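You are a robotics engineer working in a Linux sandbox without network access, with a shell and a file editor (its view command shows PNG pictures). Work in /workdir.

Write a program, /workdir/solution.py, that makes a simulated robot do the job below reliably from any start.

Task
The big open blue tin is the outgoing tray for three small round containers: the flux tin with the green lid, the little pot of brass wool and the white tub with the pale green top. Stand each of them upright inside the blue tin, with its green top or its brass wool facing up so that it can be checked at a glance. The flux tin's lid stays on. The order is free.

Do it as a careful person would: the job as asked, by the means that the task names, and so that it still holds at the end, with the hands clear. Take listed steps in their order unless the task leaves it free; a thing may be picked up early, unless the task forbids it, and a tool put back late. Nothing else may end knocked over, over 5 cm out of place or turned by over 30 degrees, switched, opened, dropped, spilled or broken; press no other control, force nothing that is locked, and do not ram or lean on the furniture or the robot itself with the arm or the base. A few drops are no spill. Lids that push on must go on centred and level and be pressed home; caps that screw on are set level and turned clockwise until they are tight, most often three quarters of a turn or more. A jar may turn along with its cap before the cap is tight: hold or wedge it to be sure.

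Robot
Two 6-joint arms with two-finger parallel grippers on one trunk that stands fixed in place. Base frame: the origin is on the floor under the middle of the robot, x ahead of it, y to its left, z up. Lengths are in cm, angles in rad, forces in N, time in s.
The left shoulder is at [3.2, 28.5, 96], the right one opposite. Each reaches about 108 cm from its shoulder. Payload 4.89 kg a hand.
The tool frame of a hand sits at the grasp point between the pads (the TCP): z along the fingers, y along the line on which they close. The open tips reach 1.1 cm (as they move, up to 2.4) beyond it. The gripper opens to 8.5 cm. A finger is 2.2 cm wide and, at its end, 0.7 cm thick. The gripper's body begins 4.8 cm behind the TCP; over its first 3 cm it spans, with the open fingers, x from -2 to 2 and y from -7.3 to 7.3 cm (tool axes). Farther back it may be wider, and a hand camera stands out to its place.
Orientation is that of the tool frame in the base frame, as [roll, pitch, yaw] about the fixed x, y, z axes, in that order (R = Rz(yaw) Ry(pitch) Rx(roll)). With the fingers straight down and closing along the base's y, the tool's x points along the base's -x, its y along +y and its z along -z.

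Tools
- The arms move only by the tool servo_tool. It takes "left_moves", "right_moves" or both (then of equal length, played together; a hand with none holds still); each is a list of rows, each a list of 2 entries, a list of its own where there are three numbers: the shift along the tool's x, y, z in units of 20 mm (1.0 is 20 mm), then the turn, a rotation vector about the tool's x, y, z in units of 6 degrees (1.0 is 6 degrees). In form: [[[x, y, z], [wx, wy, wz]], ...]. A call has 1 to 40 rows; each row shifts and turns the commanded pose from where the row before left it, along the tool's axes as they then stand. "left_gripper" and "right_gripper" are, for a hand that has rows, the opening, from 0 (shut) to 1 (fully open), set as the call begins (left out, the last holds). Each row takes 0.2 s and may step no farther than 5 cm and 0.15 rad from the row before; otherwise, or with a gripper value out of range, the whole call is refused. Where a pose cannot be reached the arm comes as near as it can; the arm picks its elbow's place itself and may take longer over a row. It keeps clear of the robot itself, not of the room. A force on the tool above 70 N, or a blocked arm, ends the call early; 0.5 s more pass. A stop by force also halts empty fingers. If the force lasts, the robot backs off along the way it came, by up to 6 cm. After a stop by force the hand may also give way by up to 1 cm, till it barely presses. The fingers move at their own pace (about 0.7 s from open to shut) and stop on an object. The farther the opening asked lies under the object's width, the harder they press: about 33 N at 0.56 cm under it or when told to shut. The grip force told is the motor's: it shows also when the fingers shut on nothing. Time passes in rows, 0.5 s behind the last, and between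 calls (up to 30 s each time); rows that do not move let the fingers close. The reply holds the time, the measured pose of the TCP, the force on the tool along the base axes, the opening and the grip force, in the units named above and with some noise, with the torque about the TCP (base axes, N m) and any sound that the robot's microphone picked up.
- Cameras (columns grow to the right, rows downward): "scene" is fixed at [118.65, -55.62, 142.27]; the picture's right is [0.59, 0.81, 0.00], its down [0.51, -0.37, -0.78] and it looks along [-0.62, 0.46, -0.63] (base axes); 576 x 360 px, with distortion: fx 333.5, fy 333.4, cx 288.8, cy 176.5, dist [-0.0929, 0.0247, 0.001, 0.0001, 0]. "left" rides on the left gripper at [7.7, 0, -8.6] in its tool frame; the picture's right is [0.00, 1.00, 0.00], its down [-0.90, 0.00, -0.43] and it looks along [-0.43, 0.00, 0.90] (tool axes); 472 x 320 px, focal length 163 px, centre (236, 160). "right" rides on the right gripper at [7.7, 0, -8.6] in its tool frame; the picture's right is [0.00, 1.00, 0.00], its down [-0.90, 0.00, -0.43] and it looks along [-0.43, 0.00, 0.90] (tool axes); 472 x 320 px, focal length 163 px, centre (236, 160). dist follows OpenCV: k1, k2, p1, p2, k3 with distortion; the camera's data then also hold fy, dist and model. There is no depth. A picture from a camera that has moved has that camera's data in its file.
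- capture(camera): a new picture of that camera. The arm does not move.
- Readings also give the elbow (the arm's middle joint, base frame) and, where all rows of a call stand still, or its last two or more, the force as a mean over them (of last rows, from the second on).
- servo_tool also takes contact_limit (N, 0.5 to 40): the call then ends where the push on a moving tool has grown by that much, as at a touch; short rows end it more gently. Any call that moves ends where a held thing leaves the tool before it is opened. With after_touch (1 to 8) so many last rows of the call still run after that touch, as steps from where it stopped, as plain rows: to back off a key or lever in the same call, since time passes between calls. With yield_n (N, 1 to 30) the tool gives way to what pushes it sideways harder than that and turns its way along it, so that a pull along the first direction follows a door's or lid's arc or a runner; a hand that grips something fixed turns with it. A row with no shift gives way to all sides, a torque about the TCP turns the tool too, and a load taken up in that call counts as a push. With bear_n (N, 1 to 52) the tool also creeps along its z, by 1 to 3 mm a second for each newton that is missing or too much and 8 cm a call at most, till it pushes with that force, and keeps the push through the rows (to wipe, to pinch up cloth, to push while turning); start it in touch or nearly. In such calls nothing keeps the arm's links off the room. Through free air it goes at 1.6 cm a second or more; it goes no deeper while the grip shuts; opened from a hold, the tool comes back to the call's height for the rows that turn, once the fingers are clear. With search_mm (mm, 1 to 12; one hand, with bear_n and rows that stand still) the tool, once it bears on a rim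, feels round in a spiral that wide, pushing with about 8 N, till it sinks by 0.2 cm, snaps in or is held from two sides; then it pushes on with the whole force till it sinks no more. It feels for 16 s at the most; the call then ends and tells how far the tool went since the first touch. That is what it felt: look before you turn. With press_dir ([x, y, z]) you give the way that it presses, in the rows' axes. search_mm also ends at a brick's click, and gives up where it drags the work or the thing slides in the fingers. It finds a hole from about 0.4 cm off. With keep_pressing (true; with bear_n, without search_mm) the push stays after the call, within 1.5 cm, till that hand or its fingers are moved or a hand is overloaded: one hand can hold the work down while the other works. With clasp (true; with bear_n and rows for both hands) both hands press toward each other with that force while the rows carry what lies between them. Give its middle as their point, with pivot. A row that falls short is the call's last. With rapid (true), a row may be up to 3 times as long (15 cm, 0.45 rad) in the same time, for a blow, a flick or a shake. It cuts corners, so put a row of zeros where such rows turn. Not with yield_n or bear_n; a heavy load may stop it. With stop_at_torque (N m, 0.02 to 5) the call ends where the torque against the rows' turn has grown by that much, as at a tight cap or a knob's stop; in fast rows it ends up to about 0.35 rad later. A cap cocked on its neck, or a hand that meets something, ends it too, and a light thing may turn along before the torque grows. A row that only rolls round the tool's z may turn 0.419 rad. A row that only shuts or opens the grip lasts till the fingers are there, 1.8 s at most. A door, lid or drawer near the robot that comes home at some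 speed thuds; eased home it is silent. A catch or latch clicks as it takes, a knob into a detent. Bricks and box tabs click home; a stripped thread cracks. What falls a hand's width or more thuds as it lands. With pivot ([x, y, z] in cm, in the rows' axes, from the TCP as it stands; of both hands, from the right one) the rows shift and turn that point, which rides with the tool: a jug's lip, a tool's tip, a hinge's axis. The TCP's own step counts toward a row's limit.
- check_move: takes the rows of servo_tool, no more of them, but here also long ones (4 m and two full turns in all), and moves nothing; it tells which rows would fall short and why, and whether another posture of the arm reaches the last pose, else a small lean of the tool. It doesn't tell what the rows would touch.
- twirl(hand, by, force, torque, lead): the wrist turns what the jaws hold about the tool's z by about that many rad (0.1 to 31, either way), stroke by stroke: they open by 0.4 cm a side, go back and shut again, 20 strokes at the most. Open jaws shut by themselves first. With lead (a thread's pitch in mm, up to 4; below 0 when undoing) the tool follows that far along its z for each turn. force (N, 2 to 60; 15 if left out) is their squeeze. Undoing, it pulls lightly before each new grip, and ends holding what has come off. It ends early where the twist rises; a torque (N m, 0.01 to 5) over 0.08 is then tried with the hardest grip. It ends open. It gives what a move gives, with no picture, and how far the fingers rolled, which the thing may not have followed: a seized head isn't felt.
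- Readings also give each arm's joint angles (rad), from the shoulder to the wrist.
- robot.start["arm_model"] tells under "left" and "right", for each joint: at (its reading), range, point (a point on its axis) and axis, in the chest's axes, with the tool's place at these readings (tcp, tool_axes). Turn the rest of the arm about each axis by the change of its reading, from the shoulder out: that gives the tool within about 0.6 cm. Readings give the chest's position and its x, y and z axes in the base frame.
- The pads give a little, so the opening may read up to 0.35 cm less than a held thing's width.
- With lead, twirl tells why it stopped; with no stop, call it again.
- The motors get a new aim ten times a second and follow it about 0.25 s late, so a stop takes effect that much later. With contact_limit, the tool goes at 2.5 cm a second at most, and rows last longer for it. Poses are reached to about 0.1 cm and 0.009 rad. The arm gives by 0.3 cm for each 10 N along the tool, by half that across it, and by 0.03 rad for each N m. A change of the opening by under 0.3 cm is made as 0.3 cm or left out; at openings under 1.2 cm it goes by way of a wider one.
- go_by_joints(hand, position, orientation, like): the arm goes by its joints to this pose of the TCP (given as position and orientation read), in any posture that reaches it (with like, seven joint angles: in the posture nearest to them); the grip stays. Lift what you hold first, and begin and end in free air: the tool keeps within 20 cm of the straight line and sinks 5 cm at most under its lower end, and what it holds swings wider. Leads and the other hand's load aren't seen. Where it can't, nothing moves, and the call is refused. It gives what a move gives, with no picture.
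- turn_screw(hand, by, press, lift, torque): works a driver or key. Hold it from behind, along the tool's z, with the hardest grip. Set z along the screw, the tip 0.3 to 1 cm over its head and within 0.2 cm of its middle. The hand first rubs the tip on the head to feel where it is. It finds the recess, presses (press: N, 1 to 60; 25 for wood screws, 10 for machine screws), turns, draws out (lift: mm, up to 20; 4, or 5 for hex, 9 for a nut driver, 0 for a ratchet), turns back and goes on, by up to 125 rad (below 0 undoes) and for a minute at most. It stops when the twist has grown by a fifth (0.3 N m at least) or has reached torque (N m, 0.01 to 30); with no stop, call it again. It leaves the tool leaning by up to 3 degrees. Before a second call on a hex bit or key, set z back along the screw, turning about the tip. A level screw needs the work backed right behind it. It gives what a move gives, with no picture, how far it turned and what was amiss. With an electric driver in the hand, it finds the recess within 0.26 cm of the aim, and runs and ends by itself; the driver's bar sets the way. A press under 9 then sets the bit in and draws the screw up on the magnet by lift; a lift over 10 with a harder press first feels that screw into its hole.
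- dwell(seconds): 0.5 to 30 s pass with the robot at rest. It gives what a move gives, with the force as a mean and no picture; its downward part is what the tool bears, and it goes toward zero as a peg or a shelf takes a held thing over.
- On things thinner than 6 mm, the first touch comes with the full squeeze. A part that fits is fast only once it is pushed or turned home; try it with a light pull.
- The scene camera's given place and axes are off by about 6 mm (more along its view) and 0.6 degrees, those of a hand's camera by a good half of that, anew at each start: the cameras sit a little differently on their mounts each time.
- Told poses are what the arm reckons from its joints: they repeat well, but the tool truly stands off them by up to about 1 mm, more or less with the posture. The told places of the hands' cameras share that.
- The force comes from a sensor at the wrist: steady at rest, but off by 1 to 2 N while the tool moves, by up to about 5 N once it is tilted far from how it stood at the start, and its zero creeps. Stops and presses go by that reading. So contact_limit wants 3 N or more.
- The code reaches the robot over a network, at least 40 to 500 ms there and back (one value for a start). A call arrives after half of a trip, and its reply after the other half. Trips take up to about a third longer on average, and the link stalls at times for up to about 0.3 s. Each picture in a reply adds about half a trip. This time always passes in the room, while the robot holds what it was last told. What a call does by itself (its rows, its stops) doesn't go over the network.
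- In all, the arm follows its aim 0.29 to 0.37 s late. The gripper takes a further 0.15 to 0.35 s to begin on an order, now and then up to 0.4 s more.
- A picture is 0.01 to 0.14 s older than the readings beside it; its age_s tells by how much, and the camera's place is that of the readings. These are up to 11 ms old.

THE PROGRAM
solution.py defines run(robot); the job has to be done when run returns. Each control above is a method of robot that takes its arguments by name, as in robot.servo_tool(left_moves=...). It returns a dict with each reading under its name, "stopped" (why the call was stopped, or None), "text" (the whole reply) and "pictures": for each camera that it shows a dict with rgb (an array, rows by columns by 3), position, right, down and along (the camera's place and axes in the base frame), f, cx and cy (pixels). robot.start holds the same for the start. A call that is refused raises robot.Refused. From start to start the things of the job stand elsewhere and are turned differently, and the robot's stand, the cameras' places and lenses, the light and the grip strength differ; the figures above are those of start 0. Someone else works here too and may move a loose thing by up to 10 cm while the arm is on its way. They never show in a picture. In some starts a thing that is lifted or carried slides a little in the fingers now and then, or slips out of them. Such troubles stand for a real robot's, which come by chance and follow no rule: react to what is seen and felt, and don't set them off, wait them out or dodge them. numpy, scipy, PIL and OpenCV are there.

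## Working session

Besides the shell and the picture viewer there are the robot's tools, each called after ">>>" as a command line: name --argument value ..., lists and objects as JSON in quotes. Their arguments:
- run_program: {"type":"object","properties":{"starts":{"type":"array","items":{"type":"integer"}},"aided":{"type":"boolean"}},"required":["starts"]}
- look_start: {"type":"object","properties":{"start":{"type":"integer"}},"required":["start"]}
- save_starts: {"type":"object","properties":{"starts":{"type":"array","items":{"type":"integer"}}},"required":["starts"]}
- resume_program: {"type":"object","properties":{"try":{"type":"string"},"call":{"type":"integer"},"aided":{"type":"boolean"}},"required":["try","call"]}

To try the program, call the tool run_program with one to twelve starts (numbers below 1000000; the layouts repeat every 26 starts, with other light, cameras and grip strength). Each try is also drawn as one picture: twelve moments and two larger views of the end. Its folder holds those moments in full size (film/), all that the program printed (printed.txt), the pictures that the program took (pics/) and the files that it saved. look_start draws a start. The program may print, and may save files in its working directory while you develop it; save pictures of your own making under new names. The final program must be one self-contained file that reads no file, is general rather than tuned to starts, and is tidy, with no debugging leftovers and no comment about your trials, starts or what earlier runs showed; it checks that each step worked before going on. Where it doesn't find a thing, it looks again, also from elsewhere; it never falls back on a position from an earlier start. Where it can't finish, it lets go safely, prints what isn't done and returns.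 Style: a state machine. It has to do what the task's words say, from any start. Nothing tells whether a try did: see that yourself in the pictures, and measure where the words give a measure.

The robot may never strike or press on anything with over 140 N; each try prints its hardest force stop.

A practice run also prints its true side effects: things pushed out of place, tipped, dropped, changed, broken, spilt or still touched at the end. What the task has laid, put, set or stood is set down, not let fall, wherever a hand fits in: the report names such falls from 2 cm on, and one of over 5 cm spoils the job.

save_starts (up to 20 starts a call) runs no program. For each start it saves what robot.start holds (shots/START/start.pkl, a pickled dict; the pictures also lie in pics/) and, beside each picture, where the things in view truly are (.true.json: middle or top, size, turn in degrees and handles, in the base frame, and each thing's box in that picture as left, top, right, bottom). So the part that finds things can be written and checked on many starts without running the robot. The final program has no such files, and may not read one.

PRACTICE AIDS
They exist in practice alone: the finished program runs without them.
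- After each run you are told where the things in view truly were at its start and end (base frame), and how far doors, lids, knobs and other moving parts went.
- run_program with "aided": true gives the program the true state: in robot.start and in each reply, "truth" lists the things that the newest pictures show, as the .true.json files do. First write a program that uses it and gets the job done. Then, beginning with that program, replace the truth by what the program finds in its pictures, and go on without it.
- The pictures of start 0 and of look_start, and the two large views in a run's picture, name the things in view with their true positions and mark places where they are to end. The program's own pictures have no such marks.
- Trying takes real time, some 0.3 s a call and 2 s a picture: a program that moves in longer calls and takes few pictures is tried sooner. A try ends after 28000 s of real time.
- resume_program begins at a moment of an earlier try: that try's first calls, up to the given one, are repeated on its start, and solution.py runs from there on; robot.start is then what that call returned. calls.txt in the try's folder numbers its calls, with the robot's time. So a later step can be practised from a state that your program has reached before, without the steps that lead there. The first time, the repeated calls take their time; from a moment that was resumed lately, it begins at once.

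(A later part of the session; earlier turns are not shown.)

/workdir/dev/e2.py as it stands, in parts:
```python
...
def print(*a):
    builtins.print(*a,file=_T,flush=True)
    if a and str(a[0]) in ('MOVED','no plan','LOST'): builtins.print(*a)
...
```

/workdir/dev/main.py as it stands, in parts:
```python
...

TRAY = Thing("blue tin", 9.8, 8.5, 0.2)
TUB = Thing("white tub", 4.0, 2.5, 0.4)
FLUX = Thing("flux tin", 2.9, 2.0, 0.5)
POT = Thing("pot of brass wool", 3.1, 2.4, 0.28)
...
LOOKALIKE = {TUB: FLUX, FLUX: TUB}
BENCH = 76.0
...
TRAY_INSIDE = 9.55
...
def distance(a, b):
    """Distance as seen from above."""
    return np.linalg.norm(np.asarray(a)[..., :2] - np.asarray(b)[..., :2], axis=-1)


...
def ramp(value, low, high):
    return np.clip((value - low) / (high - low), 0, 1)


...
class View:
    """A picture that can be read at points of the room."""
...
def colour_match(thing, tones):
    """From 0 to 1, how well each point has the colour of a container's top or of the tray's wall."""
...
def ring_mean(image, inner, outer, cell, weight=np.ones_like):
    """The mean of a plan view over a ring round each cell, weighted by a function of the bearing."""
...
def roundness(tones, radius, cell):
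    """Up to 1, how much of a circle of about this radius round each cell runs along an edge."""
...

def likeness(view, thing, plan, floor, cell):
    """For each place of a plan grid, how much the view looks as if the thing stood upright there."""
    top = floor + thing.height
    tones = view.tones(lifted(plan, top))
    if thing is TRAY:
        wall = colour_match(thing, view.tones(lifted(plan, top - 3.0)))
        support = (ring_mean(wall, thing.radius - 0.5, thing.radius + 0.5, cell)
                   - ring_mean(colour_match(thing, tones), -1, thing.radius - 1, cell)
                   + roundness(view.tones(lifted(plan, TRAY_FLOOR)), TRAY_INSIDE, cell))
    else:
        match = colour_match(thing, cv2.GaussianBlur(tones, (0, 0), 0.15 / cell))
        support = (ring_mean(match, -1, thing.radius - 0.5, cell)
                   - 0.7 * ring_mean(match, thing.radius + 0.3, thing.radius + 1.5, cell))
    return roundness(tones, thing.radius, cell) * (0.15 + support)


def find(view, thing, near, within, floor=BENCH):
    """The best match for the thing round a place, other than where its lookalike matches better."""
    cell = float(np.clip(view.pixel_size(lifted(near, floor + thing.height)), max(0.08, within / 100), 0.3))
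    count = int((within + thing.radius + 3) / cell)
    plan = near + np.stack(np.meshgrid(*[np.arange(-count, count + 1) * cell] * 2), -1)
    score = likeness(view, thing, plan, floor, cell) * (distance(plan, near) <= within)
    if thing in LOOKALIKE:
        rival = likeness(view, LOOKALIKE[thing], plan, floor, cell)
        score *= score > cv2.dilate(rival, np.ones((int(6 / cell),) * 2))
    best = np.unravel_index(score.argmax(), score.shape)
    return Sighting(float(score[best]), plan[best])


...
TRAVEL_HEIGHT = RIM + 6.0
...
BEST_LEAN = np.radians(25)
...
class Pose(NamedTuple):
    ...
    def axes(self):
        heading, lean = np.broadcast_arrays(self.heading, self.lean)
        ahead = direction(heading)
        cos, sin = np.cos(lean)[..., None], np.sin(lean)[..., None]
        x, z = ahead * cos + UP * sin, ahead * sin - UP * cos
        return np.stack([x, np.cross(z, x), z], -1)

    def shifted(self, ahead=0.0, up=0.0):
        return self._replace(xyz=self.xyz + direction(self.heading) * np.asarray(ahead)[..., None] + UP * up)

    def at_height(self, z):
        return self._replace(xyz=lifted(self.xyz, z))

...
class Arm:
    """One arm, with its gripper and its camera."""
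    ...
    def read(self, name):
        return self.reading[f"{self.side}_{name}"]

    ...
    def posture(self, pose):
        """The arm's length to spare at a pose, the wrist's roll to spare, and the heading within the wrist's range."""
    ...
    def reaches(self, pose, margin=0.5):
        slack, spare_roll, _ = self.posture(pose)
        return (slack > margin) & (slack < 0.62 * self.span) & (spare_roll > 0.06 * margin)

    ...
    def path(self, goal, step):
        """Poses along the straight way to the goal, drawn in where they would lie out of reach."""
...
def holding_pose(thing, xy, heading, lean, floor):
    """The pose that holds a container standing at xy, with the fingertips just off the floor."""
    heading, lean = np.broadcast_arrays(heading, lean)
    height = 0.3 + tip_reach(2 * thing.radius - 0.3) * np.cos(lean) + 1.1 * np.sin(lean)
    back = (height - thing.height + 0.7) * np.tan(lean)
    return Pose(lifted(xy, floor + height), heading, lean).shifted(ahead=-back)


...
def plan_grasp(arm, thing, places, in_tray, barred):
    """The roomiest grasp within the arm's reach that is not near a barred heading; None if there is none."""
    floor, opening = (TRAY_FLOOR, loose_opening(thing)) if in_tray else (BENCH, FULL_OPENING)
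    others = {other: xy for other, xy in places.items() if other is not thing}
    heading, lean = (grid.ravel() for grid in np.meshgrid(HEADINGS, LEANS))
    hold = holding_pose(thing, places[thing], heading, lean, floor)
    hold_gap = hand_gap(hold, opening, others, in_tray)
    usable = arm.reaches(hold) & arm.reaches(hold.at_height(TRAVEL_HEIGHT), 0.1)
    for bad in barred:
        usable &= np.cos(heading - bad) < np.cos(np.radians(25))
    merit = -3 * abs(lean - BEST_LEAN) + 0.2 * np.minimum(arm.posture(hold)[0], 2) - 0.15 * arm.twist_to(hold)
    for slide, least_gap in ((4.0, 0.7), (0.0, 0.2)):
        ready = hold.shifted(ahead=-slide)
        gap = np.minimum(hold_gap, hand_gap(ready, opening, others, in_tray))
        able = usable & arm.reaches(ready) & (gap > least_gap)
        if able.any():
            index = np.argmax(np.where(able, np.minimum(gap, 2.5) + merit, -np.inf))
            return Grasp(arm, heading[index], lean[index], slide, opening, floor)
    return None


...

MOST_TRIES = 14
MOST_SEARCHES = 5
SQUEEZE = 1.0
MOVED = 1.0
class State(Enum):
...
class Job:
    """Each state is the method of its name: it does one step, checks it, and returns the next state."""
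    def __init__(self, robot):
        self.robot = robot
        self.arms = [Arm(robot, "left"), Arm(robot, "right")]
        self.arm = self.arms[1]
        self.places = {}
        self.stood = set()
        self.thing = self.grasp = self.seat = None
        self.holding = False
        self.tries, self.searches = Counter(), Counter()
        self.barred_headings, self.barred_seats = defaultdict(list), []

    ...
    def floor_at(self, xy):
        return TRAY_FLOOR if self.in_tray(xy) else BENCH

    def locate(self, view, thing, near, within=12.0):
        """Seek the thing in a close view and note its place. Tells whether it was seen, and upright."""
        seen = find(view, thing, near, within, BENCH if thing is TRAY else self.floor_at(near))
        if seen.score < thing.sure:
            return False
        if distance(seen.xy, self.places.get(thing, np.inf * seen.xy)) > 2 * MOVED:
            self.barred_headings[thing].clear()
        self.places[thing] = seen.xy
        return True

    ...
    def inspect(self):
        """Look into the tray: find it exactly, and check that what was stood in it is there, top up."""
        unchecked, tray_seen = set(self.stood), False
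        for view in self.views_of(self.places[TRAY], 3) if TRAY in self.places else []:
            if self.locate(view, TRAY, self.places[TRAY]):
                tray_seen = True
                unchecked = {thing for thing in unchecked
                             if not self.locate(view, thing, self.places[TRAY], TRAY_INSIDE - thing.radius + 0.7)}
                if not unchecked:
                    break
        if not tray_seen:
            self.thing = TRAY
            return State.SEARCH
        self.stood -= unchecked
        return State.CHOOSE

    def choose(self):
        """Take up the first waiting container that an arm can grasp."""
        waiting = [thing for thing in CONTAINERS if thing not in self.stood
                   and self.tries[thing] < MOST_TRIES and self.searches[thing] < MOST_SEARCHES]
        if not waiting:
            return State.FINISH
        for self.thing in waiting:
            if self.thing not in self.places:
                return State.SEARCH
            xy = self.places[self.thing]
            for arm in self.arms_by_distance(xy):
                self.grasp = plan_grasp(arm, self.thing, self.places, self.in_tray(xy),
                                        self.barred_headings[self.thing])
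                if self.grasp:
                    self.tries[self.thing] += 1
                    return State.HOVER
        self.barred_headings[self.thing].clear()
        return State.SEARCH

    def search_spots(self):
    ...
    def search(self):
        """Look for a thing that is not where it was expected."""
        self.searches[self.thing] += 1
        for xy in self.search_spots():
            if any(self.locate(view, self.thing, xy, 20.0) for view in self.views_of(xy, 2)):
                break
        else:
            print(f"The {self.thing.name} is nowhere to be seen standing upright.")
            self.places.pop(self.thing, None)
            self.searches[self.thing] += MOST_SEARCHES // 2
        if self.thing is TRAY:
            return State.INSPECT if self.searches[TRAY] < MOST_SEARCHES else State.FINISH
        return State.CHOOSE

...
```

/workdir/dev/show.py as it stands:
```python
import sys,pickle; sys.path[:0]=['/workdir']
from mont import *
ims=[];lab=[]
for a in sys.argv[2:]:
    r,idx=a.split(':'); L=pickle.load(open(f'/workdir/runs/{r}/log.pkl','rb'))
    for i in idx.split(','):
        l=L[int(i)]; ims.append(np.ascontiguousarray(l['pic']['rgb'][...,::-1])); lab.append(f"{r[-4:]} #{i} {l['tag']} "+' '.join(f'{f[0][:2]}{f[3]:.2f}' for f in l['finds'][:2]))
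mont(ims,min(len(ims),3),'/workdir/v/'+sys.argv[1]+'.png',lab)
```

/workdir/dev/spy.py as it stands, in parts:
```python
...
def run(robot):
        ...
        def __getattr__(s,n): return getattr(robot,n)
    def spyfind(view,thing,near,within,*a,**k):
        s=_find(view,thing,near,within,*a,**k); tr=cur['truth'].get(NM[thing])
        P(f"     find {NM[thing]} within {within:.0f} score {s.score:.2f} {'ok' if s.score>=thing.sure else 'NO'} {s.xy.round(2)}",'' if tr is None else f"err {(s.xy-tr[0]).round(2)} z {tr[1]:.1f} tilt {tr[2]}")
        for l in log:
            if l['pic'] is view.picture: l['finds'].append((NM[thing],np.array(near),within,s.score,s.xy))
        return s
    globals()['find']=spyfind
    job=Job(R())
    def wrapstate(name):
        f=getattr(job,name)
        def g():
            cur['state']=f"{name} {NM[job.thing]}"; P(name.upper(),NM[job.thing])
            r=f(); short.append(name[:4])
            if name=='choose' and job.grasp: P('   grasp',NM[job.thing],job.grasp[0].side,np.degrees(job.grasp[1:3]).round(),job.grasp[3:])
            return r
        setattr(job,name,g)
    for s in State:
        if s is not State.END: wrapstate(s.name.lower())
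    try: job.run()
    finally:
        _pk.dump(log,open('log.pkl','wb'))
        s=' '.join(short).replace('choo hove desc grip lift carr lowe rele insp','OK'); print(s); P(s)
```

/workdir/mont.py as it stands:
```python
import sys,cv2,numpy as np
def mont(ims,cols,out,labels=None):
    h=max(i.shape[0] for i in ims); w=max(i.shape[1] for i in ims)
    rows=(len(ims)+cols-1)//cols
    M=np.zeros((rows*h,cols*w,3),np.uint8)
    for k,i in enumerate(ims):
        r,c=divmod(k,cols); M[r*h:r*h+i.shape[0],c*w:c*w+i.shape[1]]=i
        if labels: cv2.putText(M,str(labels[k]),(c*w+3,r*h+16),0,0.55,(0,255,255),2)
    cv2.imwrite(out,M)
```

```bash
cd /workdir && grep -n -B1 -A1 " 99.1\|t=99" runs/007_start10/calls.txt | cut -c1-400; grep -B6 "right \[155" runs/007_start10/trace.txt | head -3; cat > /tmp/r.py <<'E'
import pickle
exec(open('/workdir/dev/main.py').read())
np.set_printoptions(precision=2,suppress=True,linewidth=200)
class Rb: pass
r=Rb(); r.start=pickle.load(open('/workdir/shots/10/start.pkl','rb')); a=Arm(r,'right')
L=pickle.load(open('/workdir/runs/007_start10/log.pkl','rb')); fr=L[24]['frame']; a.frame=lambda:fr
g=holding_pose(TUB,np.array([83.29,-28.79]),np.radians(155),BEST_LEAN,BENCH).shifted(ahead=-4).at_height(TRAVEL_HEIGHT)
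w=a.path(g,3); print(np.column_stack([w.xyz,np.degrees(w.heading),*a.posture(w)[:2]])); print(a.span,a.roll_limit)
E
python3 /tmp/r.py; python3 dev/show.py a 007_start13:16 007_start19:26,10 007_start20:21 007_start5:16 006_start24:20
```

```text
67-67 97.7 s capture
68:68 99.1 s servo_tool
69-69 103.6 s servo_tool
     find tub within 12 score 0.17 NO [ 83.26 -28.33] err [-0.14 -0.13] z 76.0 tilt 0
SEARCH tub
   right n=4 t=97.7 [ 84.91 -14.23  94.57] h-95 l25 slack 1.1 F [-0.2, 0.4, -1.5] w 8.53 gf 0.1 
[[ 85.05 -15.32  94.3  257.47   0.2    2.02]
 [ 85.19 -16.4   94.03 250.15  -0.6    2.13]
 [ 85.29 -17.5   93.76 242.83  -1.27   2.24]
 [ 84.8  -18.77  93.48 235.52  -1.27   2.34]
 [ 84.41 -20.    93.21 228.2   -1.27   2.45]
 [ 84.12 -21.18  92.94 220.88  -1.27   2.54]
 [ 83.95 -22.33  92.67 213.56  -1.27   2.64]
 [ 83.89 -23.43  92.4  206.24  -1.27   2.74]
 [ 83.96 -24.51  92.13 198.92  -1.27   2.83]
 [ 84.15 -25.55  91.86 191.6   -1.27   2.92]
 [ 84.47 -26.57  91.59 184.28  -1.27   3.02]
 [ 84.92 -27.57  91.31 176.96  -1.27   3.  ]
 [ 85.5  -28.56  91.04 169.64  -1.27   2.91]
 [ 86.2  -29.55  90.77 162.32  -1.27   2.81]
 [ 87.02 -30.53  90.5  155.    -1.27   2.72]]
81.690198765787 3.05433
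```

View /workdir/v/a.png

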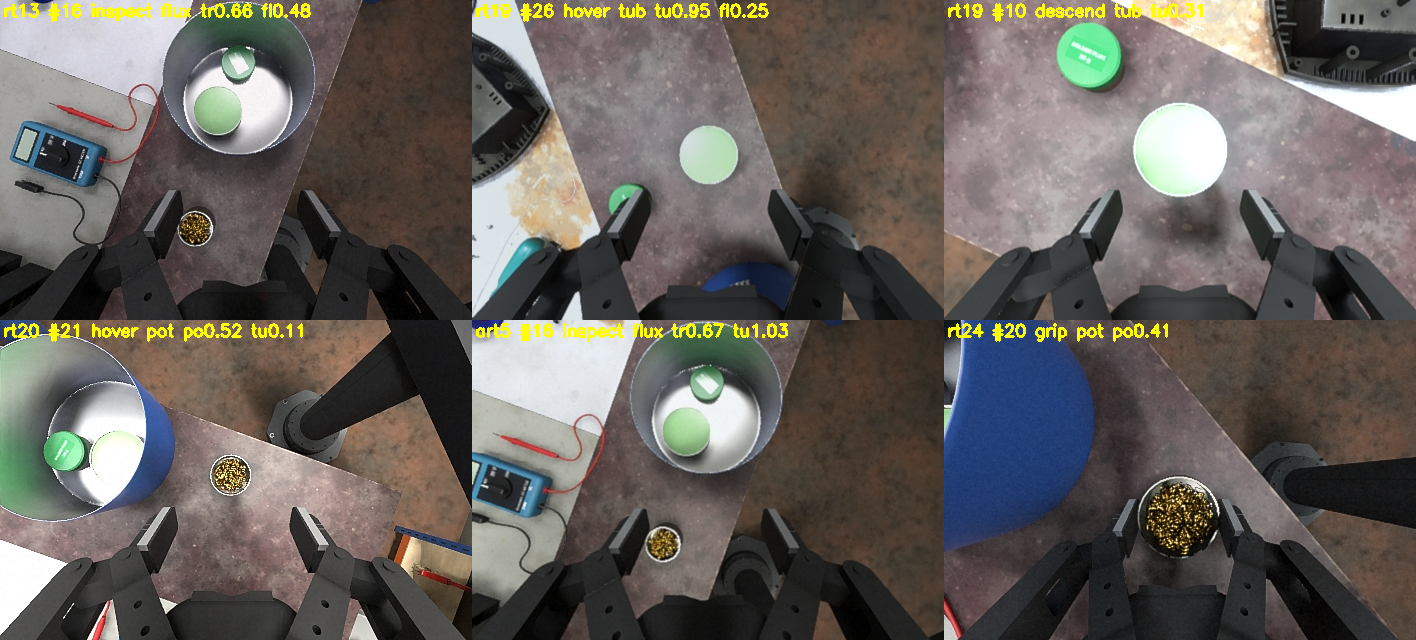

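```bash
cd /workdir && python3 - <<'E'
s=open('dev/main.py').read()
def rep(a,b,n=1):
    global s
    assert s.count(a)>=1,a
    assert n==0 or s.count(a)==n,(a,s.count(a))
    s=s.replace(a,b)
rep('def likeness(view, thing, plan, floor, cell):','def likeness(view, thing, plan, floor, cell, allow_glare):')
rep('''        match = colour_match(thing, cv2.GaussianBlur(tones, (0, 0), 0.15 / cell))
        support = (ring_mean(match, -1, thing.radius - 0.5, cell)
''','''        blurred = cv2.GaussianBlur(tones, (0, 0), 0.15 / cell)
        match = colour_match(thing, blurred)
        glare = np.nan_to_num(ramp(blurred[..., 0], 5.1, 5.4)) * allow_glare
        support = (ring_mean(np.maximum(match, glare), -1, thing.radius - 0.5, cell)
''')
rep('''def find(view, thing, near, within, floor=BENCH):
    """The best match for the thing round a place, other than where its lookalike matches better."""''','''def find(view, thing, near, within, floor=BENCH, allow_glare=False):
    """The best match for the thing round a place, other than where its lookalike matches better.

    With allow_glare a top that shines white counts too: that gives the place, but not which side is up.
    """''')
rep('likeness(view, thing, plan, floor, cell) *','likeness(view, thing, plan, floor, cell, allow_glare) *')
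rep('LOOKALIKE[thing], plan, floor, cell)','LOOKALIKE[thing], plan, floor, cell, allow_glare)')
rep('''        able = usable & arm.reaches(ready) & (gap > least_gap)''','''        able = usable & arm.reaches(ready) & arm.reaches(ready.at_height(TRAVEL_HEIGHT), 0.3) & (gap > least_gap)''')
rep("hold.at_height(TRAVEL_HEIGHT), 0.1)","hold.at_height(TRAVEL_HEIGHT), 0.3)")
rep('''    def locate(self, view, thing, near, within=12.0):
        """Seek the thing in a close view and note its place. Tells whether it was seen, and upright."""
        seen = find(view, thing, near, within, BENCH if thing is TRAY else self.floor_at(near))''','''    def locate(self, view, thing, near, within=12.0, allow_glare=True):
        """Seek the thing in a close view and note its place. Tells whether it was seen."""
        seen = find(view, thing, near, within, BENCH if thing is TRAY else self.floor_at(near), allow_glare)''')
rep("self.places[TRAY], TRAY_INSIDE - thing.radius + 0.7)}","self.places[TRAY], TRAY_INSIDE - thing.radius + 0.7, False)}")
rep("self.locate(view, self.thing, xy, 20.0)","self.locate(view, self.thing, xy, 20.0, False)")
open('dev/main.py','w').write(s)
E
cat > /tmp/fp.py <<'E'
import sys,pickle,glob
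exec(open('/workdir/dev/main.py').read())
from multiprocessing import Pool
cv2.setNumThreads(1)
TH={'tub':TUB,'flux':FLUX,'pot':POT,'tray':TRAY}
def job(f):
    out=[]
    for i,l in enumerate(pickle.load(open(f,'rb'))):
        if l['cam']=='scene' or l['tag'].startswith('surv'): continue
        v=View(l['pic']); state=l['tag'].split()[0]
        sought={x[0] for x in l['finds']}
        for k,th in TH.items():
            if k not in l['true']: continue
            xy,z,tilt=l['true'][k]
            if k in sought and (k in l['tag'] or k=='tray' or state in('inspect','carry')):
                s=find(v,th,xy,2,76 if k=='tray' else z,True); out.append(('T',k,state,round(s.score,2),f[14:-8],i))
            if state in('hover','search','inspect') and i%2==0:
                near=v.position[:2]+v.axes[1,:2]*-6
                cell=.2; plan=near+np.stack(np.meshgrid(*[np.arange(-125,126)*cell]*2),-1)
                for g in (False,True) if k!='tray' else (False,):
                    sc=likeness(v,th,plan,76,cell,g)
                    if th in LOOKALIKE: sc*=sc>cv2.dilate(likeness(v,LOOKALIKE[th],plan,76,cell,g),np.ones((30,30)))
                    sc*=(distance(plan,near)<20)&(distance(plan,xy)>3.2)
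                    j=np.unravel_index(sc.argmax(),sc.shape)
                    out.append(('F',k,g,round(float(sc[j]),2),f[14:-8],i,[n for n,t in l['true'].items() if distance(plan[j],t[0])<3]))
    return out
R=sum(Pool(2).map(job,sorted(glob.glob(sys.argv[1]))),[])
for k in TH:
    for st in sorted({r[2] for r in R if r[:2]==('T',k)}):
        x=sorted(r[3:] for r in R if r[:3]==('T',k,st)); print('true',k,st,len(x),'median',x[len(x)//2][0],x[:3])
    for g in (False,True):
        print('  FALSE',k,g,sorted([r[3:] for r in R if r[:3]==('F',k,g)],reverse=True)[:4])
E
time python3 /tmp/fp.py '/workdir/runs/00[67]_*/log.pkl' | sed "s/_start//g"
```

```text
true tub carry 30 median 1.02 [(0.91, '0078', 20), (0.94, '0073', 14), (0.96, '00713', 22)]
true tub descend 54 median 1.04 [(0.63, '00621', 5), (0.73, '00710', 11), (0.8, '00719', 17)]
true tub grip 22 median 1.0 [(0.85, '0076', 7), (0.89, '00718', 12), (0.95, '00712', 7)]
true tub hover 42 median 1.05 [(0.87, '00719', 24), (0.89, '00710', 23), (0.9, '00710', 4)]
true tub inspect 45 median 1.03 [(0.81, '0073', 15), (0.85, '00719', 48), (0.91, '0073', 9)]
true tub search 17 median 1.06 [(0.88, '00710', 31), (0.91, '00719', 22), (0.93, '00710', 5)]
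  FALSE tub False [(0.14, '0073', 16, []), (0.14, '00710', 4, []), (0.11, '0078', 10, ['tray']), (0.1, '00719', 42, [])]
  FALSE tub True [(0.54, '0076', 4, []), (0.48, '00621', 4, []), (0.45, '0075', 10, []), (0.44, '00713', 10, [])]
true flux carry 16 median 0.97 [(0.86, '00713', 22), (0.86, '0075', 22), (0.92, '00621', 33)]
true flux descend 42 median 1.11 [(1.09, '00710', 35), (1.1, '00621', 23), (1.1, '0076', 12)]
true flux grip 21 median 1.01 [(0.96, '00710', 36), (0.97, '0067', 14), (0.99, '0060', 15)]
true flux hover 21 median 1.11 [(1.1, '00621', 12), (1.1, '00621', 17), (1.1, '00621', 22)]
true flux inspect 33 median 0.99 [(0.76, '00713', 16), (0.81, '0075', 16), (0.88, '00710', 38)]
true flux search 5 median 1.09 [(1.07, '00719', 36), (1.09, '00621', 16), (1.09, '00621', 21)]
  FALSE flux False [(0.23, '0075', 16, []), (0.22, '00720', 20, []), (0.2, '00713', 16, []), (0.2, '00624', 16, [])]
  FALSE flux True [(0.57, '00718', 22, ['tub']), (0.57, '00713', 18, []), (0.51, '00719', 48, []), (0.48, '0076', 22, [])]
true pot descend 36 median 0.71 [(0.38, '00624', 19), (0.39, '0060', 21), (0.4, '0073', 18)]
true pot grip 17 median 0.7 [(0.43, '00624', 20), (0.44, '0073', 19), (0.48, '0060', 22)]
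true pot hover 25 median 0.66 [(0.51, '00720', 21), (0.52, '00720', 26), (0.53, '0073', 16)]
true pot inspect 16 median 0.68 [(0.55, '0060', 24), (0.6, '00621', 34), (0.6, '0076', 22)]
true pot search 1 median 0.65 [(0.65, '00720', 25)]
  FALSE pot False [(0.15, '00719', 32, ['flux']), (0.15, '00719', 18, ['flux']), (0.15, '00719', 8, ['flux']), (0.15, '00716', 4, ['flux'])]
  FALSE pot True [(1.11, '00719', 18, ['flux']), (1.11, '00710', 4, ['flux']), (1.1, '00719', 22, ['flux']), (1.1, '0060', 6, ['flux'])]
true tray carry 47 median 0.49 [(0.36, '00624', 9), (0.37, '00710', 37), (0.4, '0076', 8)]
true tray inspect 64 median 0.54 [(0.43, '00621', 11), (0.44, '00719', 3), (0.45, '00713', 3)]
  FALSE tray False [(0.16, '0067', 10, ['tub']), (0.15, '00624', 10, ['tub']), (0.14, '00714', 10, []), (0.13, '00624', 16, ['flux'])]
  FALSE tray True []
real	0m30.148s
user	0m54.380s
sys	0m2.309s
```

```bash
cd /workdir && python3 - <<'E'
s=open('dev/main.py').read()
a=s.index("        match = colour_match(thing, blurred)\n"); b=s.index("    return roundness(tones, thing.radius, cell) * (0.15")
s=s[:a]+'''        matches = [colour_match(thing, blurred)]
        if allow_glare and thing in LOOKALIKE:
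            darkest_channel = blurred[..., 0] + np.minimum(blurred[..., 1:].min(-1), 0)
            matches.append(np.fmax(matches[0], ramp(darkest_channel, 5.0, 5.3)))
        support = np.max([ring_mean(match, -1, thing.radius - 0.5, cell)
                          - 0.7 * ring_mean(match, thing.radius + 0.3, thing.radius + 1.5, cell)
                          for match in matches], 0)
'''+s[b:]
open('dev/main.py','w').write(s)
E
python3 /tmp/fp.py '/workdir/runs/00[67]_*/log.pkl' | sed "s/_start//g" | grep -v "pot\|tray"
```

```text
true tub carry 30 median 1.02 [(0.85, '0078', 20), (0.94, '00713', 22), (0.94, '0073', 14)]
true tub descend 54 median 1.01 [(0.51, '00710', 11), (0.63, '00621', 5), (0.68, '00710', 22)]
true tub grip 22 median 1.0 [(0.85, '0076', 7), (0.87, '00718', 12), (0.89, '00719', 21)]
true tub hover 42 median 1.05 [(0.54, '00719', 24), (0.57, '00718', 7), (0.65, '00710', 23)]
true tub inspect 45 median 1.03 [(0.77, '00719', 48), (0.78, '0073', 15), (0.91, '0073', 9)]
true tub search 17 median 1.06 [(0.68, '00710', 31), (0.74, '00719', 22), (0.77, '00718', 5)]
  FALSE tub True [(0.41, '00713', 10, []), (0.4, '0076', 4, []), (0.35, '00720', 26, []), (0.35, '00621', 4, [])]
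true flux carry 16 median 0.97 [(0.73, '00621', 33), (0.73, '00624', 21), (0.76, '0078', 20)]
true flux descend 42 median 1.11 [(1.01, '00710', 35), (1.1, '00621', 13), (1.1, '00621', 23)]
true flux grip 21 median 1.01 [(0.96, '00710', 36), (0.97, '0067', 14), (0.99, '0060', 15)]
true flux hover 21 median 1.11 [(1.1, '00621', 12), (1.1, '00621', 17), (1.1, '00621', 22)]
true flux inspect 33 median 0.99 [(0.54, '00713', 16), (0.57, '0075', 16), (0.68, '00719', 48)]
true flux search 5 median 1.09 [(1.07, '00719', 36), (1.09, '00621', 16), (1.09, '00621', 21)]
  FALSE flux False [(0.23, '0075', 16, []), (0.22, '00720', 20, []), (0.2, '00713', 16, []), (0.2, '00624', 16, [])]
  FALSE flux True [(0.38, '0076', 16, []), (0.38, '00713', 18, []), (0.34, '00712', 36, []), (0.34, '00712', 14, [])]
```

```bash
cd /workdir && python3 - <<'E'
s=open('dev/main.py').read()
def rep(a,b,n=1):
    global s
    assert s.count(a)==n,(a,s.count(a))
    s=s.replace(a,b)
rep('9.8, 8.5, 0.2)','9.8, 8.5, 0.24)'); rep('4.0, 2.5, 0.4)','4.0, 2.5, 0.45)'); rep('2.9, 2.0, 0.5)','2.9, 2.0, 0.42)')
rep('MOST_TRIES = 14\nMOST_SEARCHES = 5\n','MOST_TRIES = 30\n')
rep('self.tries, self.searches = Counter(), Counter()','self.tries = Counter()')
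rep('''if thing not in self.stood
                   and self.tries[thing] < MOST_TRIES and self.searches[thing] < MOST_SEARCHES]''','''if thing not in self.stood and self.tries[thing] < MOST_TRIES]''')
rep('''        self.barred_headings[self.thing].clear()
        return State.SEARCH''','''        self.barred_headings[self.thing].clear()
        self.tries[self.thing] += MOST_TRIES // 4
        return State.SEARCH''')
rep('self.searches[self.thing] += 1','self.tries[self.thing] += 1')
rep('self.searches[self.thing] += MOST_SEARCHES // 2','self.tries[self.thing] += MOST_TRIES // 2')
rep('self.searches[TRAY] < MOST_SEARCHES','self.tries[TRAY] < MOST_TRIES')
open('dev/main.py','w').write(s)
s=open('dev/spy.py').read()
s=s.replace("s=' '.join(short).replace('choo hove desc grip lift carr lowe rele insp','OK')","s=' '.join(short).replace('choo hove desc grip lift carr lowe rele insp','OK').replace('choo hove desc grip lift','G').replace('choo hove desc','d').replace('choo hove','h')")
s=s.replace("    job=Job(R())\n","    job=Job(R())\n    import builtins\n    globals()['print']=lambda *a,**k: None if str(a[0]).startswith('Done') and not k else builtins.print(*a,**k)\n")
open('dev/spy.py','w').write(s)
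E
cat dev/main.py dev/spy.py > solution.py
```

```text
(no output)
```

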